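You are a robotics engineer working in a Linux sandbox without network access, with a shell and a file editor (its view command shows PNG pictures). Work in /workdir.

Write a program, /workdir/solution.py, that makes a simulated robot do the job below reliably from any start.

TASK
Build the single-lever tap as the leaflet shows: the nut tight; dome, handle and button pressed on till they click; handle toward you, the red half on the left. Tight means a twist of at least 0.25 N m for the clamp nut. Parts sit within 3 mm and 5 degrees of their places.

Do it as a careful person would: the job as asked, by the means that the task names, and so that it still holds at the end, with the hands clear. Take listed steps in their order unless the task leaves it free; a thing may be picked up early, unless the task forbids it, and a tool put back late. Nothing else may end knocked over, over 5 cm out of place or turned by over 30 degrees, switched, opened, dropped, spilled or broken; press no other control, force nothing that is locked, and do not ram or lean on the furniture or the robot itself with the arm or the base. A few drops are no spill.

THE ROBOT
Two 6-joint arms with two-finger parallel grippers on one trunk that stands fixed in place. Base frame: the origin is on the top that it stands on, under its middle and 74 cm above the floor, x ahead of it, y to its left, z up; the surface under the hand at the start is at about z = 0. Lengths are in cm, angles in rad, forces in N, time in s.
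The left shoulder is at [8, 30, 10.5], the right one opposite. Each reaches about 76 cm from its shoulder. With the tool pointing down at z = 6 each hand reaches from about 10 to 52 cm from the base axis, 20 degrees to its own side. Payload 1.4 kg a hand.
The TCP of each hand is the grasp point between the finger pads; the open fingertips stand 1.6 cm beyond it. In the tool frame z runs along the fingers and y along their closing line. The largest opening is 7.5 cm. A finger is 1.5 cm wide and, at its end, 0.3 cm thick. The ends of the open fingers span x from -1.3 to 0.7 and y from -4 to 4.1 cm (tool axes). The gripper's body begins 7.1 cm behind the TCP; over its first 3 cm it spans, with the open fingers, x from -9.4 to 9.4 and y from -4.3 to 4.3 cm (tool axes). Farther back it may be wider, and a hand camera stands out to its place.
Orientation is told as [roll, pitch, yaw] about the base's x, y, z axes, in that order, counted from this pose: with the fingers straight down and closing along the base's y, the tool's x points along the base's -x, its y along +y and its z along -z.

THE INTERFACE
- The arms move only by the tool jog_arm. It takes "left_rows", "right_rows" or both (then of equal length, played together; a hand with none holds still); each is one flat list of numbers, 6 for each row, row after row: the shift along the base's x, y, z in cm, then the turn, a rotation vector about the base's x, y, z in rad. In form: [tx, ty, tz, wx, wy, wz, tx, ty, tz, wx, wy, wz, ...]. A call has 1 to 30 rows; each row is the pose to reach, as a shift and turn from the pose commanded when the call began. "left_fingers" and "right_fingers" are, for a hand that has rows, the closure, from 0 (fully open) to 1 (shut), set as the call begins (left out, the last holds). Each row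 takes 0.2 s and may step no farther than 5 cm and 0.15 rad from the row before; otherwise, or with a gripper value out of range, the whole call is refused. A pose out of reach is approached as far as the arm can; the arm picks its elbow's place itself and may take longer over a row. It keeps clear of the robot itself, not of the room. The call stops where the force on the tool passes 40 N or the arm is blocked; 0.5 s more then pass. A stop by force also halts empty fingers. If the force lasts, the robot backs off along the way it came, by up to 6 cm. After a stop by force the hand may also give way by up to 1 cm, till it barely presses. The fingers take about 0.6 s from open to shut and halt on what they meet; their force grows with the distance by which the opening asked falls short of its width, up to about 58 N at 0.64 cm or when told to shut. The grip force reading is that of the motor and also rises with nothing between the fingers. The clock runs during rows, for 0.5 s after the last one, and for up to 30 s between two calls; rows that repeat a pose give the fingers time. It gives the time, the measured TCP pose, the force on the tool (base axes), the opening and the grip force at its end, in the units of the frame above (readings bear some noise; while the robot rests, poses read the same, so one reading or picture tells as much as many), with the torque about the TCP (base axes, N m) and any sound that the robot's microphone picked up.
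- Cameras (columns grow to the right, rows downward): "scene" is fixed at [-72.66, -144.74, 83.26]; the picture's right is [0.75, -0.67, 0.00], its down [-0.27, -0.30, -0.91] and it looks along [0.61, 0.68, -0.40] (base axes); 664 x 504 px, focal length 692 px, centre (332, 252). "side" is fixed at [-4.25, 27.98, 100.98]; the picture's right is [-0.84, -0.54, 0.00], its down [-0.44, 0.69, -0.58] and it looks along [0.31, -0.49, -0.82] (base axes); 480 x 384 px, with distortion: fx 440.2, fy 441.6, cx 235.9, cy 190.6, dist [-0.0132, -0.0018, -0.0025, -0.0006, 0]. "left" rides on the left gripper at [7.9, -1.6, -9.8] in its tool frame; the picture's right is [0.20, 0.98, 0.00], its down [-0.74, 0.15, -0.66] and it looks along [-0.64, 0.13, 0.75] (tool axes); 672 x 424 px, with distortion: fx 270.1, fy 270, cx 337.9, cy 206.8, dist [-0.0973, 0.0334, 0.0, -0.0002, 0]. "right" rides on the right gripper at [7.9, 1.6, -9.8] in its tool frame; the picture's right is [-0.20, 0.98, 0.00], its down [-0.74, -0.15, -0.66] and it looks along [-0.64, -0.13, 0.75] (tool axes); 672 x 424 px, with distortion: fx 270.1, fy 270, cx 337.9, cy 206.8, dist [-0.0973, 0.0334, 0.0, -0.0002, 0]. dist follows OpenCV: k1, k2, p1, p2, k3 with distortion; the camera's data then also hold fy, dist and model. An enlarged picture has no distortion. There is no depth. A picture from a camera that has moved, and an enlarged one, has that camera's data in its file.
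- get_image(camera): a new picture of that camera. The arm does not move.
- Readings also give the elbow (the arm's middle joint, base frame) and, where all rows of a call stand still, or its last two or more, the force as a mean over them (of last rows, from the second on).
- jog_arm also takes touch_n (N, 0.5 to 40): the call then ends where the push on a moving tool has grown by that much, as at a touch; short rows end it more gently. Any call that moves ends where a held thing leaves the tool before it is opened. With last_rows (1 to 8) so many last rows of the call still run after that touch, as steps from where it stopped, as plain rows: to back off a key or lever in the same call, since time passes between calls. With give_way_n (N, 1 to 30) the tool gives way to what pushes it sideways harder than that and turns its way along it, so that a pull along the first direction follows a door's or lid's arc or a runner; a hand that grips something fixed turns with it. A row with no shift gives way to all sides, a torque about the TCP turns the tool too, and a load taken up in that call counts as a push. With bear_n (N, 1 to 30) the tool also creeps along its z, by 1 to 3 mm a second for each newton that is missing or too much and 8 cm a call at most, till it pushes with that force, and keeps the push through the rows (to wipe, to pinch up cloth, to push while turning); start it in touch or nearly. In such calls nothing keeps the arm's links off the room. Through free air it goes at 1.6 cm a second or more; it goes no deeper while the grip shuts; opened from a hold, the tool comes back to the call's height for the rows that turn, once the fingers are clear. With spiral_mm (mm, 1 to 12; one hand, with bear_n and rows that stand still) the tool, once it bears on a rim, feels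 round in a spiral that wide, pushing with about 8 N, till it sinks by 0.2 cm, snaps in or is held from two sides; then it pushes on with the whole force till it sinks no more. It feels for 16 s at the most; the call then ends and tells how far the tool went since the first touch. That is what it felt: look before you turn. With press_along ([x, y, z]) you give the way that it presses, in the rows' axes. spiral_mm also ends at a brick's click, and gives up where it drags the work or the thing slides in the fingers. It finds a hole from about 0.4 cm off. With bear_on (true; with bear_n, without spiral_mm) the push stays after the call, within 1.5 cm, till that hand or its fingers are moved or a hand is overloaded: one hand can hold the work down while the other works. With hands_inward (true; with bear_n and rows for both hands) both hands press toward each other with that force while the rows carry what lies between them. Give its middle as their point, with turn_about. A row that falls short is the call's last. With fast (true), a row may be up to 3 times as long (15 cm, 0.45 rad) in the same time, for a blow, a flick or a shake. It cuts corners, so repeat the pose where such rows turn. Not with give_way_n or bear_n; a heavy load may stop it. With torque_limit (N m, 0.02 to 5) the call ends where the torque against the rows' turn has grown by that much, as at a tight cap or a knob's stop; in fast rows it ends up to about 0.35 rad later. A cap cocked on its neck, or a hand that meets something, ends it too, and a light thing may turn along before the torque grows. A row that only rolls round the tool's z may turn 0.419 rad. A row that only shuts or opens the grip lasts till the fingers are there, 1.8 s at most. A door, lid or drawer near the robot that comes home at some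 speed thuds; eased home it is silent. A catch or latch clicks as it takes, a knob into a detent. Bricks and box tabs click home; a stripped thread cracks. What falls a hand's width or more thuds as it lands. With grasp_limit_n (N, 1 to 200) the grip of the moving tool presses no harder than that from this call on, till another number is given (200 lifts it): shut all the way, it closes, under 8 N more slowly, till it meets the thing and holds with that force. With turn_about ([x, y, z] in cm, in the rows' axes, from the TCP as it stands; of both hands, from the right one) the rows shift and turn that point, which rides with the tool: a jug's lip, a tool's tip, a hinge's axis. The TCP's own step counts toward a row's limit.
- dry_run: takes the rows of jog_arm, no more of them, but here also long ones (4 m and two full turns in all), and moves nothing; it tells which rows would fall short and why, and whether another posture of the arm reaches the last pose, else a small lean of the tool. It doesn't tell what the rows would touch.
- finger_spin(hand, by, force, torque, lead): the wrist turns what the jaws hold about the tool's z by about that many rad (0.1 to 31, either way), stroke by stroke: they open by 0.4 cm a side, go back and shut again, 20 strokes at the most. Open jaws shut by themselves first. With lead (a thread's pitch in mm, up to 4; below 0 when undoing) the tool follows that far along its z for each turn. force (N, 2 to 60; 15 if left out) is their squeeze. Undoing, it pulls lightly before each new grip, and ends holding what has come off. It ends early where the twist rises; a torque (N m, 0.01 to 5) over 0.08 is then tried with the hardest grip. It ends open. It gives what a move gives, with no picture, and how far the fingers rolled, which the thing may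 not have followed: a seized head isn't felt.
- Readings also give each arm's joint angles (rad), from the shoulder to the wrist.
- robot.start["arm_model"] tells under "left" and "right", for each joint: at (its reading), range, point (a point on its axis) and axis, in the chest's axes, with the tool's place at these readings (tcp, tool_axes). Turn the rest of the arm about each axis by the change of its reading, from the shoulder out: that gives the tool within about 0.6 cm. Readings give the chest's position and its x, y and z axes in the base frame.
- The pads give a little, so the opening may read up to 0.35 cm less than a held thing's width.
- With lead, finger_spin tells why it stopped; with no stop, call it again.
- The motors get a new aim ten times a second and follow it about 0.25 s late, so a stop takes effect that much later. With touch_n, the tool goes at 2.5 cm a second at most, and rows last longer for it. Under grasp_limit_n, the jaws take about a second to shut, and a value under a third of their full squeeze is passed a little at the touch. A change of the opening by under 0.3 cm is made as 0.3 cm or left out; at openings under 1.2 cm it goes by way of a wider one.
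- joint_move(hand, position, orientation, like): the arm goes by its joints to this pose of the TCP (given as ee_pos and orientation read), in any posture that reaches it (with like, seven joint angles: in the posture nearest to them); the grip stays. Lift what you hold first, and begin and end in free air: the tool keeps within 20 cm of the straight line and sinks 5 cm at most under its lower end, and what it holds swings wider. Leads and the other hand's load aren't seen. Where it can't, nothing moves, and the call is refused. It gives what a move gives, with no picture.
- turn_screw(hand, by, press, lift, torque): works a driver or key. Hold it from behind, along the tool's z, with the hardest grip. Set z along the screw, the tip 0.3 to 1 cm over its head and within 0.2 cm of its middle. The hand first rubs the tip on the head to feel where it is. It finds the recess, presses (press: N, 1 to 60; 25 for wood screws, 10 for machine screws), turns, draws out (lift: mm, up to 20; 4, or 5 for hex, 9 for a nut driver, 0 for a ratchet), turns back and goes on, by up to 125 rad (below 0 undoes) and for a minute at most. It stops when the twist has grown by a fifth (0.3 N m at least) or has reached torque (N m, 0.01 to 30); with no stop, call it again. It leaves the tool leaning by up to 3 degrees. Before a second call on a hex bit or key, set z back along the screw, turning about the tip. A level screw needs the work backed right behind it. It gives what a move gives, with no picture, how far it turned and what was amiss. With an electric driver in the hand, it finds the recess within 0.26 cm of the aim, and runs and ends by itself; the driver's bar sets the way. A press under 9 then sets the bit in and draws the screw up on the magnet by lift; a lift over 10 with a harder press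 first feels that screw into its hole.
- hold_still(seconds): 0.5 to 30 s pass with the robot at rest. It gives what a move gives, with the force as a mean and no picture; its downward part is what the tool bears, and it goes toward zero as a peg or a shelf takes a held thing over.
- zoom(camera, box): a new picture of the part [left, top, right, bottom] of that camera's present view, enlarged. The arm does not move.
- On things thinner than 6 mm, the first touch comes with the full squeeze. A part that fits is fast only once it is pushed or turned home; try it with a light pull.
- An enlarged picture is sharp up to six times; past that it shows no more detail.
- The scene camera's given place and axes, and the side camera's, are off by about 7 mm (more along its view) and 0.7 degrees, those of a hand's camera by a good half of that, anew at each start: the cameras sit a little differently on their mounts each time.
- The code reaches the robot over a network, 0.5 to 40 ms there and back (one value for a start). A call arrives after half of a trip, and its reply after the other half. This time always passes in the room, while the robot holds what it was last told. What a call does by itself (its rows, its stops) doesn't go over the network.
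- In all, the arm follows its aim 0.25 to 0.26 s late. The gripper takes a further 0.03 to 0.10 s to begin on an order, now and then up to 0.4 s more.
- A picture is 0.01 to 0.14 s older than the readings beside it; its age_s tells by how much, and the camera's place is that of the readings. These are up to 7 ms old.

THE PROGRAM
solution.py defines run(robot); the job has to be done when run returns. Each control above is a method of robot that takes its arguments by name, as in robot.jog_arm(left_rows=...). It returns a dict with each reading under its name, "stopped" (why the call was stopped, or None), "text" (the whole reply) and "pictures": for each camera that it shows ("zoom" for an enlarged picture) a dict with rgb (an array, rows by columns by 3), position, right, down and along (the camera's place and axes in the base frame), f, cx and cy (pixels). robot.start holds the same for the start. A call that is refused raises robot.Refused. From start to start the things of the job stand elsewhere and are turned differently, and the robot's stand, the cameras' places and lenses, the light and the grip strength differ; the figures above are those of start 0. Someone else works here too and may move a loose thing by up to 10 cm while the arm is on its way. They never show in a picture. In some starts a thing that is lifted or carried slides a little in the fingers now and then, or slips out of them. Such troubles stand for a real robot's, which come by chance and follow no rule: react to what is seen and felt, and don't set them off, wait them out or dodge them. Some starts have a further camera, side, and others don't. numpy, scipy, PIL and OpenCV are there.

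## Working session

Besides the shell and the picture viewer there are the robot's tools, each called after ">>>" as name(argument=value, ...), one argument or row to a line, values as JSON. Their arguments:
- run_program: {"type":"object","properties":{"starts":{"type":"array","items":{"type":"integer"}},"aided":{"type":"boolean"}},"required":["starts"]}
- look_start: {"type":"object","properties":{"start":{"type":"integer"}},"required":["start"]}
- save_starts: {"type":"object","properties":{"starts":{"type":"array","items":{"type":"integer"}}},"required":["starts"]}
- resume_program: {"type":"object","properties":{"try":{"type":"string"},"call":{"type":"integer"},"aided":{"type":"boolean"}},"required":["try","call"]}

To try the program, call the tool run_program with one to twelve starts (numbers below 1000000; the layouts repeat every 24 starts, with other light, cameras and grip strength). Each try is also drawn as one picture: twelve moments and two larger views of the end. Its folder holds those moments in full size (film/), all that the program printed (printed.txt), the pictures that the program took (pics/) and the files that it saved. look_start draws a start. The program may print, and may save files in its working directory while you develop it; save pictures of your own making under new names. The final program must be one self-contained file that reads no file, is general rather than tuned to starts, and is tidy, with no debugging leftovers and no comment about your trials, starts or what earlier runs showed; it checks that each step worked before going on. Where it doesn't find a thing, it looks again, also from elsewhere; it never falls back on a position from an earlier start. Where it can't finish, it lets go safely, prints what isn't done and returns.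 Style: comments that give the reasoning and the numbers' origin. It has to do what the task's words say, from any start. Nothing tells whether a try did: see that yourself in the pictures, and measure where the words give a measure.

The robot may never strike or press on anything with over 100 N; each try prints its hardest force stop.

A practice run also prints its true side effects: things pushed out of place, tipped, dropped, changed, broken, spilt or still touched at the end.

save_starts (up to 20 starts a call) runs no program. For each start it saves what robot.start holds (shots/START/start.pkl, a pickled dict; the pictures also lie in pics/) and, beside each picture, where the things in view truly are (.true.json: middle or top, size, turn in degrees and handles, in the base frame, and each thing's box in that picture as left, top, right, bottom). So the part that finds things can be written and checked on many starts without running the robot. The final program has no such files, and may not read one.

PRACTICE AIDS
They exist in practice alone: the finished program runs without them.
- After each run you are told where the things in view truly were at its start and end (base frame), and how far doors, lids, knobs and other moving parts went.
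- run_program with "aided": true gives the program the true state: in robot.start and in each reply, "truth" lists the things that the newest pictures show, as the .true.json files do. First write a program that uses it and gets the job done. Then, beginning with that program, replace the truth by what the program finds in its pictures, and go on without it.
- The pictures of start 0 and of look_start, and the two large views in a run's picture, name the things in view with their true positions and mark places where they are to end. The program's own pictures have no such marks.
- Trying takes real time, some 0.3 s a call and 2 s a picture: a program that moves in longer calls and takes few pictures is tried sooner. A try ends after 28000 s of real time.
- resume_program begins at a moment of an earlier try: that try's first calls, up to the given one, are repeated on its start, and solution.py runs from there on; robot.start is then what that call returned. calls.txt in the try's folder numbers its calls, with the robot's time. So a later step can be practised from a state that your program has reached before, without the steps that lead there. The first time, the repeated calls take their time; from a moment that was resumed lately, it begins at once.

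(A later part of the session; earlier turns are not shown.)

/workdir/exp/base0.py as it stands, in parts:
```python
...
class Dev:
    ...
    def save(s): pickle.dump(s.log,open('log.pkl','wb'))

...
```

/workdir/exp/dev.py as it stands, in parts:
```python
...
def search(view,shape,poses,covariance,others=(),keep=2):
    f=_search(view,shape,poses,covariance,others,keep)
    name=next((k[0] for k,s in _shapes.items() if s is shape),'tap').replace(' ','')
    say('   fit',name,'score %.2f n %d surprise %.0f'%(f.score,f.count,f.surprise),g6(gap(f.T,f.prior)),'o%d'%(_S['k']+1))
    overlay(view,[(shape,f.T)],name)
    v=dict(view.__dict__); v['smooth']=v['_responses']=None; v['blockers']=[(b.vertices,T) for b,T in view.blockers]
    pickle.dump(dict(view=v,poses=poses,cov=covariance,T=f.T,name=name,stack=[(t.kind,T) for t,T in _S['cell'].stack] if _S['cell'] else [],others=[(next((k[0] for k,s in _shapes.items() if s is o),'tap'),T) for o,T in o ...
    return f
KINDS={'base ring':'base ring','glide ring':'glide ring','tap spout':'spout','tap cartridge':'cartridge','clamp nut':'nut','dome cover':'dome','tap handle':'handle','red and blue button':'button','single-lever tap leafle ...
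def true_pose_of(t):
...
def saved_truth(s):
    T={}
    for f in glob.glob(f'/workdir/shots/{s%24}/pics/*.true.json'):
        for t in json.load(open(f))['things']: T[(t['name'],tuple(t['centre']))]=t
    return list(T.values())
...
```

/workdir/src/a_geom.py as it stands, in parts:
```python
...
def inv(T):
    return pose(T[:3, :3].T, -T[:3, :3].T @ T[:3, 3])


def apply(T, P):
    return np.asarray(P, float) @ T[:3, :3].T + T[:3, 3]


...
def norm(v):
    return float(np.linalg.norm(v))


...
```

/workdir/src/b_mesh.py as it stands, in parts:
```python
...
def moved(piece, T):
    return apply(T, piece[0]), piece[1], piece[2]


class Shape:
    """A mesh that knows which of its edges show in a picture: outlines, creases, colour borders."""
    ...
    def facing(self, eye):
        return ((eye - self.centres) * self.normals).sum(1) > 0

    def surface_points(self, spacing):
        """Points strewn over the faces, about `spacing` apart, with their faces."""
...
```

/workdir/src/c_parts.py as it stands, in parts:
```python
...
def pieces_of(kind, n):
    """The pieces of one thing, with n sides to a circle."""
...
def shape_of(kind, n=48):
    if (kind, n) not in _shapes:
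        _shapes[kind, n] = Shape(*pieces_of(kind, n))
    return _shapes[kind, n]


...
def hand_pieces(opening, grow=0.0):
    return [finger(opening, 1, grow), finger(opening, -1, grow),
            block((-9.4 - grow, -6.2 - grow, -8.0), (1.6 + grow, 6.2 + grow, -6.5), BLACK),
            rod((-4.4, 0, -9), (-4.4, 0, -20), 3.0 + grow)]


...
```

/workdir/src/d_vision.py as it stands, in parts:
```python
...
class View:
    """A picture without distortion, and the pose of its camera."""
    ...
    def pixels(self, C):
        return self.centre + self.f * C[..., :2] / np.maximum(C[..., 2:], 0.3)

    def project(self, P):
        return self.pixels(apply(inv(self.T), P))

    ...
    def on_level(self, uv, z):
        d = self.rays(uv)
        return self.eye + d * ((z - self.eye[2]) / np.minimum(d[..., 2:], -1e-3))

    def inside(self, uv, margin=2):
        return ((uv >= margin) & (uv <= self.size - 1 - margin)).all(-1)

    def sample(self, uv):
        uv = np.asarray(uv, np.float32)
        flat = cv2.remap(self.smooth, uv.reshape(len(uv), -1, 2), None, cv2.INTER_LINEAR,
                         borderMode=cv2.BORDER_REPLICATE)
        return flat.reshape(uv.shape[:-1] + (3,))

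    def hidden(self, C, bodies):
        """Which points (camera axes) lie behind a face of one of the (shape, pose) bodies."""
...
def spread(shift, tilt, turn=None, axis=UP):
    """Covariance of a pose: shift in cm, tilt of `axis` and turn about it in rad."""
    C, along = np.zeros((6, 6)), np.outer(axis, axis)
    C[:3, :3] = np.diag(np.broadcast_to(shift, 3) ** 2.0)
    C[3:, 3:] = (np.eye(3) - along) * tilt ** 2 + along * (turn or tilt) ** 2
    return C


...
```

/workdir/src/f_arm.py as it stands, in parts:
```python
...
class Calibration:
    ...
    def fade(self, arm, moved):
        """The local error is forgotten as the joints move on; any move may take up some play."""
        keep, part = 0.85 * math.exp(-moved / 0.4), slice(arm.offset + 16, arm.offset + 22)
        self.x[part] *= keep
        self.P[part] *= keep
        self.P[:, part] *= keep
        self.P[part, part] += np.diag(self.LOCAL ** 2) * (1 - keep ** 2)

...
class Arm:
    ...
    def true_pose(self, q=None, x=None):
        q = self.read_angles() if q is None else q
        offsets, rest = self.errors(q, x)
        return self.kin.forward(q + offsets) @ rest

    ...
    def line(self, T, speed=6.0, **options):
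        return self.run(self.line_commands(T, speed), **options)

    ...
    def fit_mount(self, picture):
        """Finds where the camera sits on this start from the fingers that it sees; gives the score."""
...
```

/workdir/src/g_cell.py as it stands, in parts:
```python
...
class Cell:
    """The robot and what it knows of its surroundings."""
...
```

```bash
cd /workdir && cat src/h_plan.py exp/dev.py exp/p2.py exp/p3.py exp/s1.py tools/build.py tools/lib.py
```

```text
# ------------------------------------------------------------ choosing grasps
class Part:
    """How a kind of part is held and where it goes.

    width: across the grip. lows: heights over its underside for the fingertips' lowest corner.
    top: upper end of the gripped wall. entry: height of its underside over the table where the
    close fit begins. keyed: whether its turn matters.
    """

    def __init__(self, width, lows, top, entry, keyed):
        self.width, self.lows, self.top, self.entry, self.keyed = width, lows, top, entry, keyed


PARTS = {
    "base ring": Part(5.8, (0.15,), 1.04, BODY_TOP, False),
    "glide ring": Part(5.42, (-0.3, 0.02), 0.35, BODY_TOP, False),
    "spout": Part(5.4, (2.0,), 4.68, BODY_TOP, True),
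    "cartridge": Part(3.5, (2.65,), 3.5, BODY_TOP, True),
    "nut": Part(4.74, (0.7,), 2.6, BODY_TOP, False),
    "dome": Part(5.48, (1.0,), 2.9, 11.9, False),
    "handle": Part(4.48, (0.25,), 1.6, 14.0, True),
    "button": Part(2.0, (0.15,), 0.9, 15.15, True),
}
# The leaflet's order, with the height of each part's underside when it is home.
STEPS = [("base ring", 1.8), ("glide ring", 2.9), ("spout", 3.3), ("glide ring", 8.1), ("cartridge", 8.0),
         ("nut", 9.3), ("dome", 8.5), ("handle", 12.7), ("button", 14.6)]
# With this lean the wrist's centre is right over the fingertips: a push then hardly bends the wrist.
BEST_LEAN = 0.24
LEANS = (-0.3, -0.15, 0.0, 0.12, BEST_LEAN, 0.36, 0.48, 0.6, 0.72, 0.82)
HOVER = 5.0


def wide_opening(kind):
    return min(PARTS[kind].width + 1.8, FULL_OPENING)


def pad_grasp(point, R, depth):
    """The tool pose that puts the pads, `depth` behind the fingertips, on a point."""
    return pose(R, np.array(point) - R @ [0.05, 0, TIP - depth])


_grasps = {}


def grasps_of(kind):
    """Tool poses in the part's axes, a number for each that only their turn about z shares, and a cost."""
    if kind not in _grasps:
        part, rows = PARTS[kind], []
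        for style, (low, lean) in enumerate(itertools.product(part.lows, LEANS)):
            depth = min(0.7, (part.top - low) / 2)
            # A fingertip is 1.06 cm wide, so its lower corner hangs by half of that times the lean.
            height = low + depth * math.cos(lean) + 0.53 * abs(math.sin(lean))
            if height < part.top + 0.25:
                cost = 2.5 * (lean - BEST_LEAN) ** 2 + 1.5 * (low != part.lows[0])
                rows += [(pad_grasp((0, 0, height), tool_pose(UP, a, lean)[:3, :3], depth), style, cost)
                         for a in np.arange(24) * math.pi / 12]
        G, style, cost = (np.array(column) for column in zip(*rows))
        if len(SOLIDS[kind]) > 1:
            free = Space(SOLIDS[kind][1:]).clearance(carried(G, hand_balls(part.width))) > 0.3
            G, style, cost = G[free], style[free], cost[free]
        _grasps[kind] = G, style, cost
    return _grasps[kind]


def raised(T, heights):
    """Poses (..., 4, 4) at each of the heights over them, as a new first axis."""
    out = np.repeat(T[None], len(heights), 0)
    out[..., 2, 3] += np.reshape(heights, (-1,) + (1,) * (T.ndim - 2))
    return out


def reach_cost(arm, T, heights):
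    q, margin = arm.kin.inverse(raised(T, heights))
    # Offsets and the wind-up for a push need about 0.06 rad of each joint's range.
    return np.where(margin > 0.06, 0.1 / np.maximum(margin, 0.06) + 0.12 * q[..., 5] ** 2, np.inf).max(0)


def pose_cost(arm, T, heights, balls, space):
    """How hard it is for the tool to stand at the poses (n, 4, 4) and over them; inf if it can't."""
    cost = reach_cost(arm, T, heights)
    ok = np.isfinite(cost)
    if ok.any():
        gaps = room(arm, arm.kin.inverse(raised(T[ok], heights))[0], balls, space).min(0)
        cost[ok] += np.where(gaps > 0.18, 0.25 / np.maximum(gaps, 0.18), np.inf)
    return cost


def stack_top(cell):
    return max([BODY_TOP] + [T[2, 3] + shape_of(t.kind).vertices[:, 2].max() for t, T in cell.stack
                             if t.kind != "spout"])


class Plan:
    """One transfer: the arm, its tool pose in the part's axes, and where the part goes.

    A final plan ends on the tap, and its target is in the tap's axes.
    """

    def __init__(self, cost, arm, grasp, target, final):
        self.cost, self.arm, self.grasp, self.target, self.final = cost, arm, grasp, target, final


def fitting_costs(cell, arm, thing, seat):
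    """For each grasp the cost of fitting the part with it, and the part's pose on the tap then."""
    G, style, _ = grasps_of(thing.kind)
    part, home = PARTS[thing.kind], pose(p=(0, 0, seat))
    # The palm meets the body's top before a ring is at the very bottom; it slides the rest.
    heights = (max(3.4 - seat, 0), stack_top(cell) + 1.2 - seat)
    cost = pose_cost(arm, cell.tap @ home @ G, heights, hand_balls(part.width + 0.8), cell.space(but=thing))
    best = np.arange(len(G))
    if not part.keyed:
        best = np.array([np.where(style == s, cost, np.inf).argmin() for s in style])
    return np.where(style[best] == style, cost[best], np.inf), home @ G[best] @ np.linalg.inv(G)


def choose_plan(cell, thing, seat):
    G, _, bias = grasps_of(thing.kind)
    balls, space = hand_balls(wide_opening(thing.kind)), cell.space()
    plans = []
    for arm in cell.arms:
        pick = bias + pose_cost(arm, thing.T @ G, (0, 1.5, HOVER), balls, space)
        fit, targets = fitting_costs(cell, arm, thing, seat)
        k = (pick + fit).argmin()
        plans.append(Plan(pick[k] + fit[k], arm, G[k], targets[k], True))
    best = min(plans, key=lambda plan: plan.cost)
    if best.cost == math.inf:
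        raise Setback(f"no way to take the {thing.kind}")
    return best
import pickle, os, time, sys, json, glob
np.set_printoptions(precision=2,suppress=True,linewidth=200)
START=int(os.getcwd().split('start')[-1].split('_')[0]) if 'start' in os.getcwd() else 0
_out=open('out.txt','w'); _S={'n':0,'k':0,'cell':None}
def say(*a):
    c=_S['cell']; print('[%d %.0fs]'%(_S['n'],c.readings['clock'] if c else 0),*a,file=_out,flush=True)
def g6(d): return np.r_[d[:3],np.degrees(d[3:])].round(2)
_call=Cell.call
def call(self,name,**k):
    _S['cell']=self; r=_call(self,name,**k); _S['n']+=1
    if 'truth' in r: _S['truth']=r['truth']
    extra=[l for l in r['text'].splitlines() if not l.startswith(('left_','right_','chest','clock','left joints','right joints'))]
    if extra and name not in('zoom','get_image'): say('  TEXT',name,' | '.join(extra)[:300])
    return r
Cell.call=call
def overlay(view,bodies,tag):
    im=view.rgb.copy()
    for sh,T in bodies:
        e=view.edge_points(sh,T,4)
        for (u,v) in e['uv']:
            im[int(v+.5),int(u+.5)]=(255,0,255)
    _S['k']+=1; cv2.imwrite('o%03d_%03d_%s.jpg'%(_S['k'],_S['n'],tag),im[...,::-1],[cv2.IMWRITE_JPEG_QUALITY,92])
_search=search
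def search(view,shape,poses,covariance,others=(),keep=2):
    f=_search(view,shape,poses,covariance,others,keep)
    name=next((k[0] for k,s in _shapes.items() if s is shape),'tap').replace(' ','')
    say('   fit',name,'score %.2f n %d surprise %.0f'%(f.score,f.count,f.surprise),g6(gap(f.T,f.prior)),'o%d'%(_S['k']+1))
    overlay(view,[(shape,f.T)],name)
    v=dict(view.__dict__); v['smooth']=v['_responses']=None; v['blockers']=[(b.vertices,T) for b,T in view.blockers]
    pickle.dump(dict(view=v,poses=poses,cov=covariance,T=f.T,name=name,stack=[(t.kind,T) for t,T in _S['cell'].stack] if _S['cell'] else [],others=[(next((k[0] for k,s in _shapes.items() if s is o),'tap'),T) for o,T in others],opening=[a.opening for a in _S['cell'].arms]),open('o%03d.pkl'%_S['k'],'wb'))
    return f
KINDS={'base ring':'base ring','glide ring':'glide ring','tap spout':'spout','tap cartridge':'cartridge','clamp nut':'nut','dome cover':'dome','tap handle':'handle','red and blue button':'button','single-lever tap leaflet':'leaflet','peg board':'peg board','ribbed board':'ribbed board'}
def true_pose_of(t):
    k=KINDS[t['name']]; c=np.array(t['centre']); yaw=math.radians(t['yaw'])
    if k=='leaflet': return flat_pose(c[0],c[1],0,yaw)@flat_pose(0,-9.65,0,-math.pi/2)
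    if k=='peg board': return flat_pose(c[0],c[1],0,yaw)@flat_pose(7,0,0,math.pi)
    if k=='ribbed board': return flat_pose(c[0],c[1],0,yaw)
    R=rot([0,0,yaw-math.pi/2])
    if k=='spout':
        R=R@rot([0,math.radians(t['tilt']),0]); return pose(R,c-R@[7.6,0,4.5])
    if k=='handle': c=c-R@[3.1,0,0]
    return pose(R,(c[0],c[1],t['foot_top_z'][0]))
def saved_truth(s):
    T={}
    for f in glob.glob(f'/workdir/shots/{s%24}/pics/*.true.json'):
        for t in json.load(open(f))['things']: T[(t['name'],tuple(t['centre']))]=t
    return list(T.values())
def show_truth(name=''):
    for t in _S.get('truth',[]):
        if name in t['name']: say('   TRUE',t['name'],t['centre'],'yaw',t['yaw'],'tilt',t['tilt'],t['foot_top_z'])
import io
class _P(pickle.Pickler):
    def persistent_id(self,o):
        if isinstance(o,type) and globals().get(o.__name__) is o: return ('cls',o.__name__)
        if o is _S.get('robot'): return ('robot',)
class _U(pickle.Unpickler):
    def persistent_load(self,p): return globals()[p[1]] if p[0]=='cls' else _S['robot']
def checkpoint(tag,state):
    with open('ck_%s.pkl'%tag,'wb') as f: _P(f).dump((state,_S['n'],_S['cell'].readings['clock']))
    say('CHECKPOINT',tag,'call',_S['n'])
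def resumed(robot):
    """the state of the checkpoint named in /workdir/resume.txt, if this is a resumed try"""
    _S['robot']=robot
    if robot.start.get('clock',1)==0: return None
    state,_S['n'],clock=_U(open('/workdir/'+open('/workdir/resume.txt').read().strip(),'rb')).load()
    return state
TAPS={0:(36.8,-25.6,180),9:(36.5,19.45,136)}
def begin(robot):
    cell=Cell(robot); _S['cell']=cell
    for a in cell.arms: a.fit_mount(robot.start['pictures'][a.name])
    cell.things=[Thing(KINDS[t['name']],true_pose_of(t),.5) for t in saved_truth(START)]
    x,y,a=TAPS[START%24]; cell.calibration.set_tap(flat_pose(x,y,0,math.radians(a)))
    L=[t.T for t in cell.things if t.kind=='leaflet'][0]; c=apply(L,(-19.3,0,0)); a=round(yaw_of(L)/(math.pi/4))*math.pi/4
    cell.walls=[cuboid((-50,-200,-10),(0,200,200),flat_pose(c[0],c[1],0,a))]
    return cell
def study(cell,arm):
    h=math.atan2(*(cell.tap[:2,3]-arm.kin.base)[::-1])
    for dy,lean in ((0,.25),(-1.0,.15),(1.0,.15)):
        T=tool_pose(cell.tap[:3,3]+[-2.5*math.cos(h+dy),-2.5*math.sin(h+dy),14.5],h+dy,lean)
        if arm.kin.inverse(T)[1]<.03: say('skip'); continue
        travel(arm,T); cell.measure_tap(arm,arm.look()); say('tap',cell.calibration.x[-3:])
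def pick(cell,thing,seat):
    for k in range(4):
        plan=choose_plan(cell,thing,seat); arm=plan.arm; park(cell.other(arm))
        say('plan',thing.kind,arm.name,round(plan.cost,2),'lean',round(math.asin(-plan.grasp[2,0]),2),arm.kin.inverse(thing.T@plan.grasp))
        travel(arm,shifted(thing.T@plan.grasp,HOVER*UP),fingers=1-wide_opening(thing.kind)/7.55)
        sh=shape_of(thing.kind); view=arm.look(apply(thing.T,sh.middle),sh.radius+1.5)
        fit=cell.measure(arm,view,sh,[thing.T],spread((thing.doubt,thing.doubt,.03 if thing.kind!='spout' else .3),.003 if thing.kind!='spout' else .05,.1))
        if not fit: raise Setback('not seen')
        d=gap(fit.T,thing.T); thing.T=fit.T
        if norm(d[:3])<1.2: break
    T=thing.T@plan.grasp
    arm.settle(shifted(T,2.0*UP),.15); arm.settle(T,.08,4)
    say('at grasp',g6(gap(arm.true_pose(),T)))
    arm.set_opening(0); say('opening',arm.opening,arm.reading('grasp_force'),g6(gap(arm.true_pose(),T)))
    arm.held,arm.in_hand=thing,inv(arm.true_pose())@thing.T
    arm.line(shifted(T,HOVER*UP),5)
    cell.measure_held(arm,arm.look(apply(arm.true_pose()@arm.in_hand,sh.middle),min(sh.radius,5)+1)); show_truth(thing.kind)
    say('opening',arm.opening)
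    return plan
def goal(cell,plan,z,turn=0): return cell.tap@flat_pose(0,0,z-plan.target[2,3],turn)@plan.target
def at(cell,arm,plan,z,turn=0): return goal(cell,plan,z,turn)@inv(arm.in_hand)
def see(cell,arm,z):
    view=arm.look(cell.tap[:3,3]+z*UP,4.5)
    cell.measure_held(arm,view,.5); cell.measure_tap(arm,view)
def align(cell,arm,plan,z,tol=.07):
    for k in range(4):
        see(cell,arm,z-.5)
        d=gap(arm.true_pose()@arm.in_hand,goal(cell,plan,z)); say('align',z,g6(d))
        if norm(d[:2])<tol and abs(d[2])<.2 and norm(d[3:5])<.012 and abs(d[5])<.02: return
        T=at(cell,arm,plan,z); q=arm.angles(T)
        arm.run([*arm.line_commands(T,4)[:-1],*(q+arm.tremor(q,np.linspace(1,0,10)))]); arm.aim=arm.read_pose()
def state(cell,arm,plan,tag):
    P=inv(cell.tap)@arm.true_pose()@arm.in_hand
    say(tag,'z %.2f'%P[2,3],g6(gap(P,shifted(plan.target,(P[2,3]-plan.target[2,3])*UP))),'W',arm.wrench(),'F',arm.reading('ft_force'),arm.reading('wrist_torque'),'op',arm.opening)
    return P[2,3]
def play(cell,arm,plan,zs,Fs,turns=0,tr=.8,**o):
    zs,Fs,turns=np.broadcast_arrays(zs,Fs,turns)
    qs=np.array([arm.angles(at(cell,arm,plan,z,t),F) for z,F,t in zip(zs,Fs,turns)]); qs=np.r_[qs,qs[-1:],qs[-1:]]; n=len(qs)
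    return arm.run(qs+arm.tremor(qs[0],tr*np.minimum(np.arange(n)[::-1]/4,1)),**o)
def engage(cell,arm,plan,entry):
    for attempt in range(4):
        align(cell,arm,plan,entry+.4)
        z=state(cell,arm,plan,'before')
        play(cell,arm,plan,np.r_[np.linspace(z,entry-.1,5),[entry-.1]*6],np.r_[[0]*5,1,2,3,4,4,4]); z=state(cell,arm,plan,'engaged?')
        if z<entry-.35: return z
        see(cell,arm,z); z=state(cell,arm,plan,'stuck'); show_truth(arm.held.kind)
        arm.line(at(cell,arm,plan,entry+.4),3)
    raise Setback('no entry')
def put(cell,thing,seat,plan):
    arm=plan.arm; part=PARTS[thing.kind]; top=stack_top(cell)
    travel(arm,at(cell,arm,plan,top+1.5))
    if top>part.entry+.1:
        align(cell,arm,plan,top+.5,.12)
    z=engage(cell,arm,plan,part.entry)
    low=max(seat,2.9)
    play(cell,arm,plan,np.linspace(z,z-.3,4),0); see(cell,arm,z); z=state(cell,arm,plan,'on')
    play(cell,arm,plan,np.linspace(z,low,int((z-low)/.5)+3),0); z=state(cell,arm,plan,'down')
    if low==seat: play(cell,arm,plan,[low]*4,[2,4,4,4]); z=state(cell,arm,plan,'push4')
    return z
def release(cell,arm,thing,plan,z):
    arm.run([arm.angles(at(cell,arm,plan,z))]*2)
    see(cell,arm,z+1); z=state(cell,arm,plan,'end'); show_truth(thing.kind)
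    T=arm.true_pose()
    arm.set_opening(min(PARTS[thing.kind].width+1.4,7.5)); arm.held=None; thing.fitted=True
    cell.stack.append((thing,plan.target))
    arm.line(shifted(T,max(stack_top(cell)+3-T[2,3],3)*UP),5)
    show_truth(thing.kind)
def portraits(cell,arm):
    h=math.atan2(*(cell.tap[:2,3]-arm.kin.base)[::-1]); top=stack_top(cell); k=0
    for dy,lean,back,up in ((0,.35,2.5,3),(-1.1,.3,3.5,3),(1.1,.3,3.5,3),(0,.75,7,-1)):
        T=tool_pose(cell.tap[:3,3]+[-back*math.cos(h+dy),-back*math.sin(h+dy),top+up],h+dy,lean)
        try:
            if arm.kin.inverse(T)[1]<.03: raise Setback('reach')
            travel(arm,T,fingers=0)
        except Setback as e: say('skip',e); continue
        cell.measure_tap(arm,arm.look(cell.tap[:3,3]+(top/2+1.5)*UP,top/2+.5)); say('portrait',_S['k'])
def run(robot):
    st=resumed(robot)
    if st: cell=_S['cell']=st['cell']; cell.readings=robot.start
    else:
        cell=begin(robot)
        arm=min(cell.arms,key=lambda a:norm(a.kin.base-cell.tap[:2,3]))
        for a in cell.arms: a.line(shifted(a.true_pose(),1.5*UP))
        study(cell,arm); portraits(cell,arm)
    for i in range(len(cell.stack),6):
        kind,seat=STEPS[i]
        checkpoint('step%d'%i,dict(cell=cell))
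        thing=[t for t in cell.loose() if t.kind==kind][0]
        plan=pick(cell,thing,seat); arm=plan.arm
        if kind=='nut':
            travel(arm,at(cell,arm,plan,stack_top(cell)+1.5)); align(cell,arm,plan,stack_top(cell)+.5,.12)
            checkpoint('nut',dict(cell=cell,plan=plan)); return
        z=put(cell,thing,seat,plan)
        release(cell,arm,thing,plan,z)
        if i>=2: portraits(cell,arm)
def run(robot):
    st=resumed(robot); cell=_S['cell']=st['cell']; cell.readings=robot.start; plan=st['plan']; arm=plan.arm; _S['n']=319
    thing=arm.held; arm.held=None; thing.fitted=True; cell.stack.append((thing,flat_pose(0,0,9.2))); arm.aim=arm.read_pose()
    cell.stack[2]=(cell.stack[2][0],pose(rot([0,.031,.028]),(-.07,0,3.37)))
    arm.settle(shifted(arm.true_pose(),1*UP),.2)
    portraits(cell,arm)
    for i in range(6,9):
        kind,seat=STEPS[i]
        checkpoint('step%d'%i,dict(cell=cell))
        thing=[t for t in cell.loose() if t.kind==kind][0]
        plan=pick(cell,thing,seat); arm=plan.arm; part=PARTS[kind]; top=stack_top(cell)
        travel(arm,at(cell,arm,plan,top+1.5))
        if top>part.entry+.1: align(cell,arm,plan,top+.5,.15)
        align(cell,arm,plan,part.entry+.4); checkpoint('over%d'%i,dict(cell=cell,plan=plan))
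        z=state(cell,arm,plan,'before')
        play(cell,arm,plan,np.r_[np.linspace(z,part.entry-.1,5),[part.entry-.1]*6],np.r_[[0]*5,1,2,3,4,4,4]); z=state(cell,arm,plan,'engaged?')
        see(cell,arm,z); show_truth(kind)
        for k in range(5):
            play(cell,arm,plan,np.linspace(z,z-.8,5),0); z0=z; z=state(cell,arm,plan,'down')
            if z>z0-.4: break
        see(cell,arm,z); z=state(cell,arm,plan,'seen'); show_truth(kind)
        for F in (5,8,12,16,20,25,30):
            n=len(cell.sounds); play(cell,arm,plan,[z]*3,F,tr=.5); state(cell,arm,plan,'push %d'%F)
            if len(cell.sounds)>n: break
        see(cell,arm,z); show_truth(kind)
        play(cell,arm,plan,[seat]*4,np.linspace(F,0,4),tr=0); z=state(cell,arm,plan,'eased')
        release(cell,arm,thing,plan,z)
        portraits(cell,arm)
def run(robot):
    cell=Cell(robot); _S['cell']=cell
    cell.things=[Thing(KINDS[t['name']],true_pose_of(t),.5) for t in saved_truth(START) if 'leaflet' in t['name']]
    L=cell.things[0].T; c=apply(L,(-19.3,0,0)); a=round(yaw_of(L)/(math.pi/4))*math.pi/4
    cell.calibration.set_tap(L@flat_pose(20,0))
    cell.walls=[cuboid((-50,-200,-10),(0,200,200),flat_pose(c[0],c[1],0,a))]
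    log=[]
    def stance(arm,h,r,z,l):
        q=arm.kin.inverse(tool_pose((arm.kin.base[0]+r,arm.kin.base[1],z),0,l))[0]; return np.r_[h,q[1:]]
    for arm in cell.arms:
        q=arm.read_angles(); arm.run(path_through(arm,[q,stance(arm,q[0],17,21.5,.3)],3.2)[0],fingers=1.0)
    for cam in ('scene','side'):
        if cam in robot.start['pictures']: log.append((cam,'T',cell.call('get_image',camera=cam)['pictures'][cam],{k:v for k,v in cell.readings.items() if k not in('pictures','text')}))
    for arm in cell.arms:
        for tag,P,hs in (('A',(17,21.5,.3),(-.6,0,.6,1.2)),('B',(16,17.5,0),(1.5,.9,.3,-.3,-.9))):
            for h in hs:
                q=stance(arm,-arm.side*h,*P)
                if room(arm,q,hand_balls(0),cell.space(arm))<2: say('skip',arm.name,tag,h); continue
                try: travel(arm,q)
                except Setback as e: say('fail',arm.name,tag,h,e); continue
                log.append((arm.name,tag,cell.call('get_image',camera=arm.name)['pictures'][arm.name],{k:v for k,v in cell.readings.items() if k not in('pictures','text')}))
        park(arm)
    pickle.dump((robot.start,log),open('survey.pkl','wb'))
import sys,glob
parts=sorted(glob.glob('/workdir/src/*.py'))
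if len(sys.argv)>1:
    parts=[p for p in parts if not p.endswith('z_run.py')]+sys.argv[1:]
open('/workdir/solution.py','w').write('\n\n'.join(open(p).read().rstrip('\n')+'\n' for p in parts))
import glob,json,pickle,sys,os,time
for _p in sorted(glob.glob('/workdir/src/*.py')):
    exec(compile(open(_p).read(),_p,'exec'))
sys.path.insert(0,'/workdir/tools')
from mont import mont
from PIL import Image
np.set_printoptions(precision=3,suppress=True,linewidth=170)
def load_start(s): return pickle.load(open(f'/workdir/shots/{s}/start.pkl','rb'))
def load_truth(s):
    T={}
    for f in glob.glob(f'/workdir/shots/{s}/pics/*.true.json'):
        for t in json.load(open(f))['things']: T[(t['name'],tuple(t['centre']))]=t
    return list(T.values())
def load_pic(f):
    d=json.load(open(f[:-4]+'.json')); d['rgb']=np.array(Image.open(f).convert('RGB')); return d
```

```bash
cd /workdir && cat tools/mont.py && cat > tools/sv.py <<'EOF'
import sys; sys.path.insert(0,'/workdir/tools')
from lib import *
def load_survey(s):
    f=sorted(glob.glob(f'/workdir/runs/*_start{s}/survey.pkl'))[-1]
    return pickle.load(open(f,'rb'))
if __name__=='__main__':
    s=int(sys.argv[1]); st,log=load_survey(s)
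    ims=[p['rgb'][::-1,::-1] for c,t,p,r in log if t==sys.argv[2]]
    print([(c,t) for c,t,p,r in log])
    H,W=ims[0].shape[:2]; cols=3
    while len(ims)%cols: ims.append(ims[0]*0)
    M=np.vstack([np.hstack(ims[i:i+cols]) for i in range(0,len(ims),cols)])
    Image.fromarray(M).save('/tmp/m.png')
EOF
python tools/sv.py 2 A; python - <<'EOF'
import json
print(json.dumps(json.load(open('/workdir/shots/2/pics/000_scene.true.json'))['things'][:3]))
EOF
```

```text
import sys
from PIL import Image, ImageDraw
def mont(files,out,cols=3,scale=1.0,label=True):
    ims=[Image.open(f).convert('RGB') if isinstance(f,str) else Image.fromarray(f) for f in files]
    w=int(max(i.size[0] for i in ims)*scale);h=int(max(i.size[1] for i in ims)*scale)
    rows=(len(ims)+cols-1)//cols
    W=Image.new('RGB',(w*cols,h*rows))
    for k,i in enumerate(ims):
        i=i.resize((int(i.size[0]*scale),int(i.size[1]*scale)),Image.LANCZOS)
        if label and isinstance(files[k],str): ImageDraw.Draw(i).text((2,2),'/'.join(files[k].split('/')[-3:]).replace('/pics',''),fill=(255,255,0))
        W.paste(i,((k%cols)*w,(k//cols)*h))
    W.save(out)
if __name__=='__main__':
    mont(sys.argv[4:],sys.argv[1],int(sys.argv[2]),float(sys.argv[3]))
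[('scene', 'T'), ('side', 'T'), ('left', 'A'), ('left', 'A'), ('left', 'A'), ('left', 'A'), ('left', 'B'), ('left', 'B'), ('left', 'B'), ('left', 'B'), ('left', 'B'), ('right', 'A'), ('right', 'A'), ('right', 'A'), ('right', 'B'), ('right', 'B'), ('right', 'B')]
[{"name": "base ring", "centre": [25.0, 32.8, 0.6], "size": [5.6, 5.6, 1.1], "yaw": -165.0, "tilt": 0, "foot_top_z": [0.0, 1.1], "box": [393, 326, 432, 349]}, {"name": "glide ring", "centre": [50.7, 51.9, 1.8], "size": [5.3, 5.3, 0.4], "yaw": -25.0, "tilt": 0, "foot_top_z": [1.6, 2.0], "box": [193, 380, 239, 406]}, {"name": "tap spout", "centre": [64.7, 36.3, 5.8], "size": [5.3, 20.5, 9.0], "yaw": 145.0, "tilt": 1, "foot_top_z": [1.1, 10.6], "box": [76, 284, 202, 329]}]
```

View /tmp/m.png

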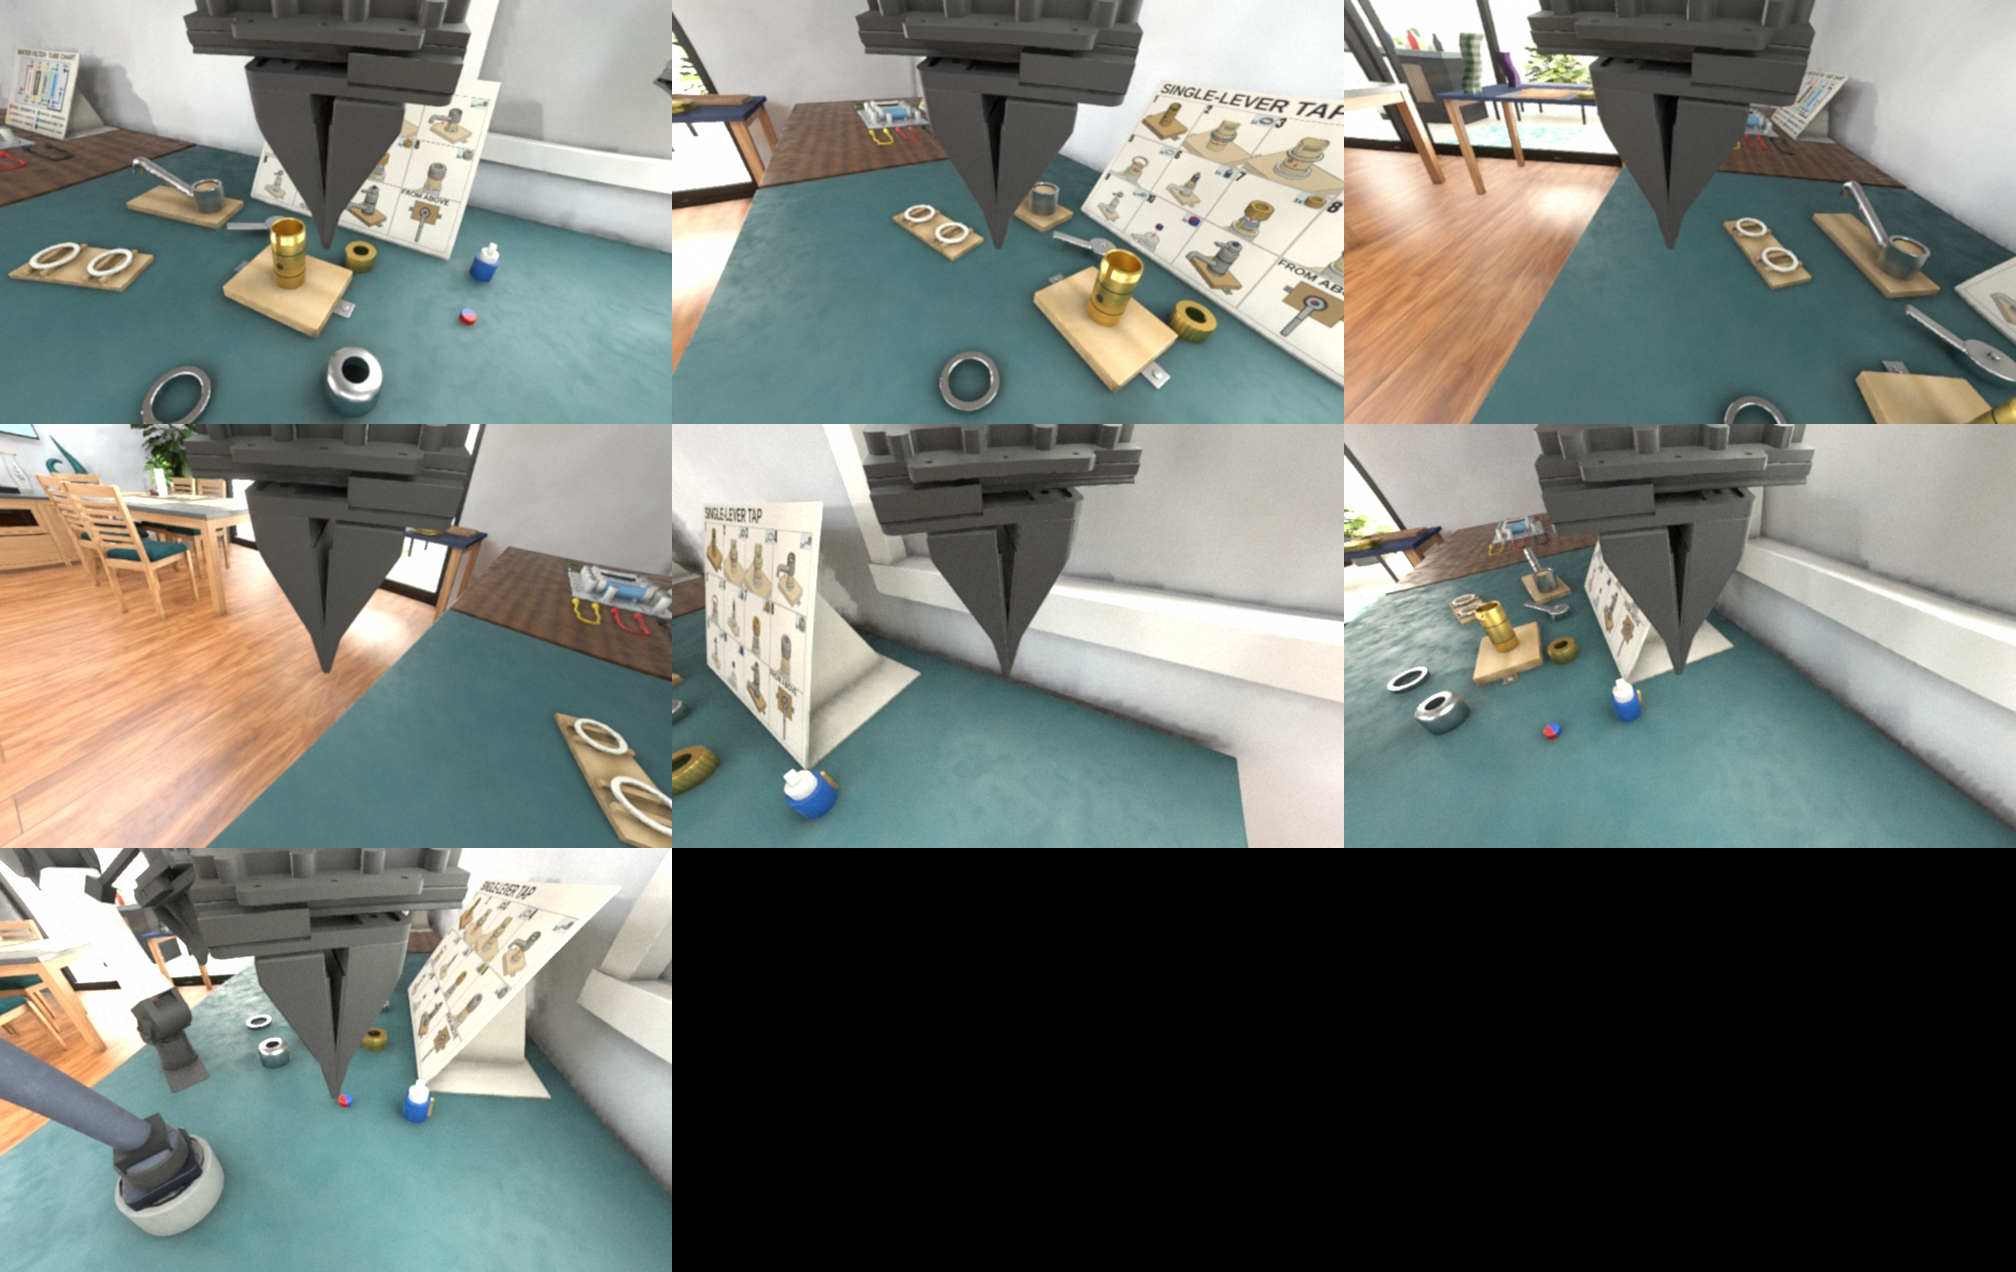

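```bash
cd /workdir && cat >> tools/sv.py <<'EOF'
src=open('/workdir/exp/dev.py').read()
exec(src[src.index('KINDS='):src.index('def show_truth')])
class FakeRobot:
    def __init__(s,start): s.start=start
def survey_views(s,tags='AB',cal=True):
    """yields (cell, arm, tag, view) with the cell's readings set to those of the picture"""
    st,log=load_survey(s); cell=Cell(FakeRobot(st))
    for a in cell.arms: a.fit_mount(st['pictures'][a.name])
    for c,t,p,r in log:
        if t not in tags: continue
        cell.readings=r; arm=cell.arms[c=='right']; T=arm.true_pose(); cell.calibration.fade(arm,1.)
        v=View(p,T@arm.mount); v.blockers=[(Shape(*hand_pieces(arm.opening,.12)),T)]
        yield cell,arm,t,v
EOF
cat > /tmp/lab.py <<'EOF'
import sys; sys.path.insert(0,'/workdir/tools')
from sv import *
rows=[]
for s in range(12):
    things=[(KINDS[t['name']],true_pose_of(t)) for t in saved_truth(s)]
    allsh=Shape(*(moved(p,T) for k,T in things for p in pieces_of(k,16)))
    for i,(cell,arm,tag,v) in enumerate(survey_views(s)):
        bodies=[(shape_of(k,16),T) for k,T in things]
        uv=np.stack(np.meshgrid(np.arange(5,670,10),np.arange(5,420,10)),-1).reshape(-1,1,2)
        c=v.sample(uv)[:,0]; P=v.on_level(uv[:,0],0)
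        ok=(np.linalg.norm(P-v.eye,axis=1)<70)&(c[:,1]>1.15*c[:,0])&(c[:,2]>1.1*c[:,0])
        if ok.sum()<30: continue
        tab=np.median(c[ok],0)
        fing=np.median(v.sample(v.project(apply(arm.true_pose(),[[0,y,z] for y in(-.9,.9) for z in (-2.5,-3,-3.5,-4)]))[:,None])[:,0],0)
        rows.append((s,i,'table',c[ok],tab,fing))
        for k,T in things:
            sh=shape_of(k,24); m=apply(T,sh.middle)
            if k=='leaflet' or not v.inside(v.project(m),15) or norm(m-v.eye)>70: continue
            f=search(v,sh,[T],spread((1.5,1.5,1.),.03,.05))
            if f.score<.6 or f.count<40: continue
            Pp,face=sh.surface_points(.3 if 'board' not in k else 1); keep=sh.facing(apply(inv(f.T),v.eye))[face]
            C=apply(inv(v.T)@f.T,Pp); keep&=v.inside(v.pixels(C))
            d=f.T@inv(T)
            keep[keep]=~v.hidden(C[keep],[(b,d@Tb) for b,Tb in bodies]+v.blockers)
            col=v.sample(v.pixels(C[keep])[:,None])[:,0] if keep.any() else np.zeros((0,3))
            up=(sh.normals[face[keep]]@f.T[:3,:3].T)[:,2]>.7
            for mt in set(sh.material[face[keep]]):
                for u in (0,1):
                    sel=(sh.material[face[keep]]==mt)&(up==u)
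                    if sel.sum()>3: rows.append((s,i,f'{k}/{mt}/{u}',col[sel],tab,fing))
    print(s,len(rows),flush=True)
pickle.dump(rows,open('/tmp/colours.pkl','wb'))
EOF
time python /tmp/lab.py; python -c "import matplotlib; print(matplotlib.__version__)"
```

```text
0 166
1 354
2 533
3 684
4 842
5 1046
6 1243
7 1391
8 1562
9 1753
10 1944
11 2132
real	0m27.958s
user	0m27.756s
sys	0m0.780s
Traceback (most recent call last):
  File "<string>", line 1, in <module>
    import matplotlib; print(matplotlib.__version__)
    ^^^^^^^^^^^^^^^^^
ModuleNotFoundError: No module named 'matplotlib'
```

```bash
cd /workdir && cat > /tmp/plot.py <<'EOF'
import pickle,numpy as np,cv2
np.set_printoptions(precision=2,suppress=True,linewidth=170)
rows=pickle.load(open('/tmp/colours.pkl','rb'))
seen=set()
for s,i,n,c,tab,f in rows:
    if n=='table' and (s,i>4) not in seen: seen.add((s,i>4)); print(s,i,tab,f,np.log(tab/tab[1]),np.log(f/f[1]))
names=['table','base ring/1/1','dome/1/1','dome/1/0','handle/1/1','spout/1/1','spout/1/0','glide ring/4/1','cartridge/4/1','cartridge/5/0','cartridge/7/0','button/5/1','button/6/1','nut/2/1','nut/2/0','peg board/3/1','ribbed board/3/1','peg board/3/0']
tiles=[]
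for n in names:
    X=[]
    for s,i,m,c,tab,f in rows:
        if m==n:
            c=c+8; L=np.log(c); w=np.log(f+8); L=L-(w-w.mean())*0
            X.append(np.c_[L[:,0]-L[:,1],L[:,2]-L[:,1],L[:,1]-np.log(tab[1]+8)])
    X=np.concatenate(X)
    out=[]
    for a,ra in ((1,(-1.6,1.2)),(2,(-1.4,1.4))):
        H=np.histogram2d(-X[:,a],X[:,0],140,[(-ra[1],-ra[0]),(-1.4,1.4)])[0]; H=np.sqrt(H/H.max())*255
        im=cv2.cvtColor(H.astype(np.uint8),cv2.COLOR_GRAY2BGR); im=cv2.resize(im,None,fx=1.5,fy=1.5)
        for g in np.arange(-1.5,1.6,.5):
            col=(0,120,0) if abs(g)>.01 else (0,0,200)
            x=int((g+1.4)/2.8*210); y=int((ra[1]-g)/2.8*210); ov=im.copy()
            cv2.line(ov,(x,0),(x,210),col); cv2.line(ov,(0,y),(210,y),col); im=np.maximum(im,ov//2*(ov!=im))
        cv2.putText(im,n,(2,12),0,.4,(0,255,255)); out.append(im)
    tiles.append(np.hstack(out))
while len(tiles)%4: tiles.append(tiles[0]*0)
cv2.imwrite('/tmp/m.png',np.vstack([np.hstack(tiles[i:i+4]) for i in range(0,len(tiles),4)]))
EOF
python /tmp/plot.py
```

```text
0 0 [ 78.16 106.89 108.62] [97.04 92.1  90.43] [-0.31  0.    0.02] [ 0.05  0.   -0.02]
0 5 [62.82 87.35 89.09] [64.98 61.47 59.83] [-0.33  0.    0.02] [ 0.06  0.   -0.03]
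1 0 [67.19 91.18 96.64] [74.04 73.63 76.29] [-0.31  0.    0.06] [0.01 0.   0.04]
1 5 [ 69.01  95.8  101.65] [54.72 52.96 54.46] [-0.33  0.    0.06] [0.03 0.   0.03]
2 0 [ 88.23 123.22 123.73] [77.86 75.84 72.13] [-0.33  0.    0.  ] [ 0.03  0.   -0.05]
2 5 [ 81.43 117.21 117.85] [92.25 91.46 87.51] [-0.36  0.    0.01] [ 0.01  0.   -0.04]
3 0 [64.58 90.63 91.86] [62.46 60.54 57.99] [-0.34  0.    0.01] [ 0.03  0.   -0.04]
3 5 [63.79 89.95 91.34] [58.26 56.15 54.71] [-0.34  0.    0.02] [ 0.04  0.   -0.03]
4 0 [ 79.78 119.32 127.53] [66.51 69.49 71.19] [-0.4   0.    0.07] [-0.04  0.    0.02]
4 5 [ 88.51 134.21 143.58] [93.02 95.49 98.19] [-0.42  0.    0.07] [-0.03  0.    0.03]
5 0 [52.5  77.59 79.94] [63.91 65.69 64.77] [-0.39  0.    0.03] [-0.03  0.   -0.01]
5 5 [43.88 65.95 68.02] [37.8  38.98 38.45] [-0.41  0.    0.03] [-0.03  0.   -0.01]
6 0 [ 73.95 100.38 103.82] [80.2  77.85 74.94] [-0.31  0.    0.03] [ 0.03  0.   -0.04]
6 5 [68.1  94.11 96.55] [67.31 64.43 63.5 ] [-0.32  0.    0.03] [ 0.04  0.   -0.01]
7 0 [75.4  99.11 96.89] [89.82 86.44 81.78] [-0.27  0.   -0.02] [ 0.04  0.   -0.06]
7 5 [53.49 74.33 73.01] [50.47 49.32 46.64] [-0.33  0.   -0.02] [ 0.02  0.   -0.06]
8 0 [ 85.59 124.01 130.9 ] [62.01 65.19 66.78] [-0.37  0.    0.05] [-0.05  0.    0.02]
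8 5 [ 68.62 103.23 108.96] [64.6  68.14 68.8 ] [-0.41  0.    0.05] [-0.05  0.    0.01]
9 0 [ 77.13 105.84 108.11] [67.84 66.85 66.53] [-0.32  0.    0.02] [ 0.01  0.   -0.  ]
9 5 [ 92.01 130.32 133.23] [84.8  83.21 82.18] [-0.35  0.    0.02] [ 0.02  0.   -0.01]
10 0 [ 68.46 101.55 108.73] [65.88 70.07 74.7 ] [-0.39  0.    0.07] [-0.06  0.    0.06]
10 5 [58.77 90.16 97.26] [54.16 55.98 56.59] [-0.43  0.    0.08] [-0.03  0.    0.01]
11 0 [ 63.84  93.77 101.27] [61.73 62.63 64.72] [-0.38  0.    0.08] [-0.01  0.    0.03]
11 5 [ 74.22 109.27 118.08] [67.34 68.98 71.36] [-0.39  0.    0.08] [-0.02  0.    0.03]
```

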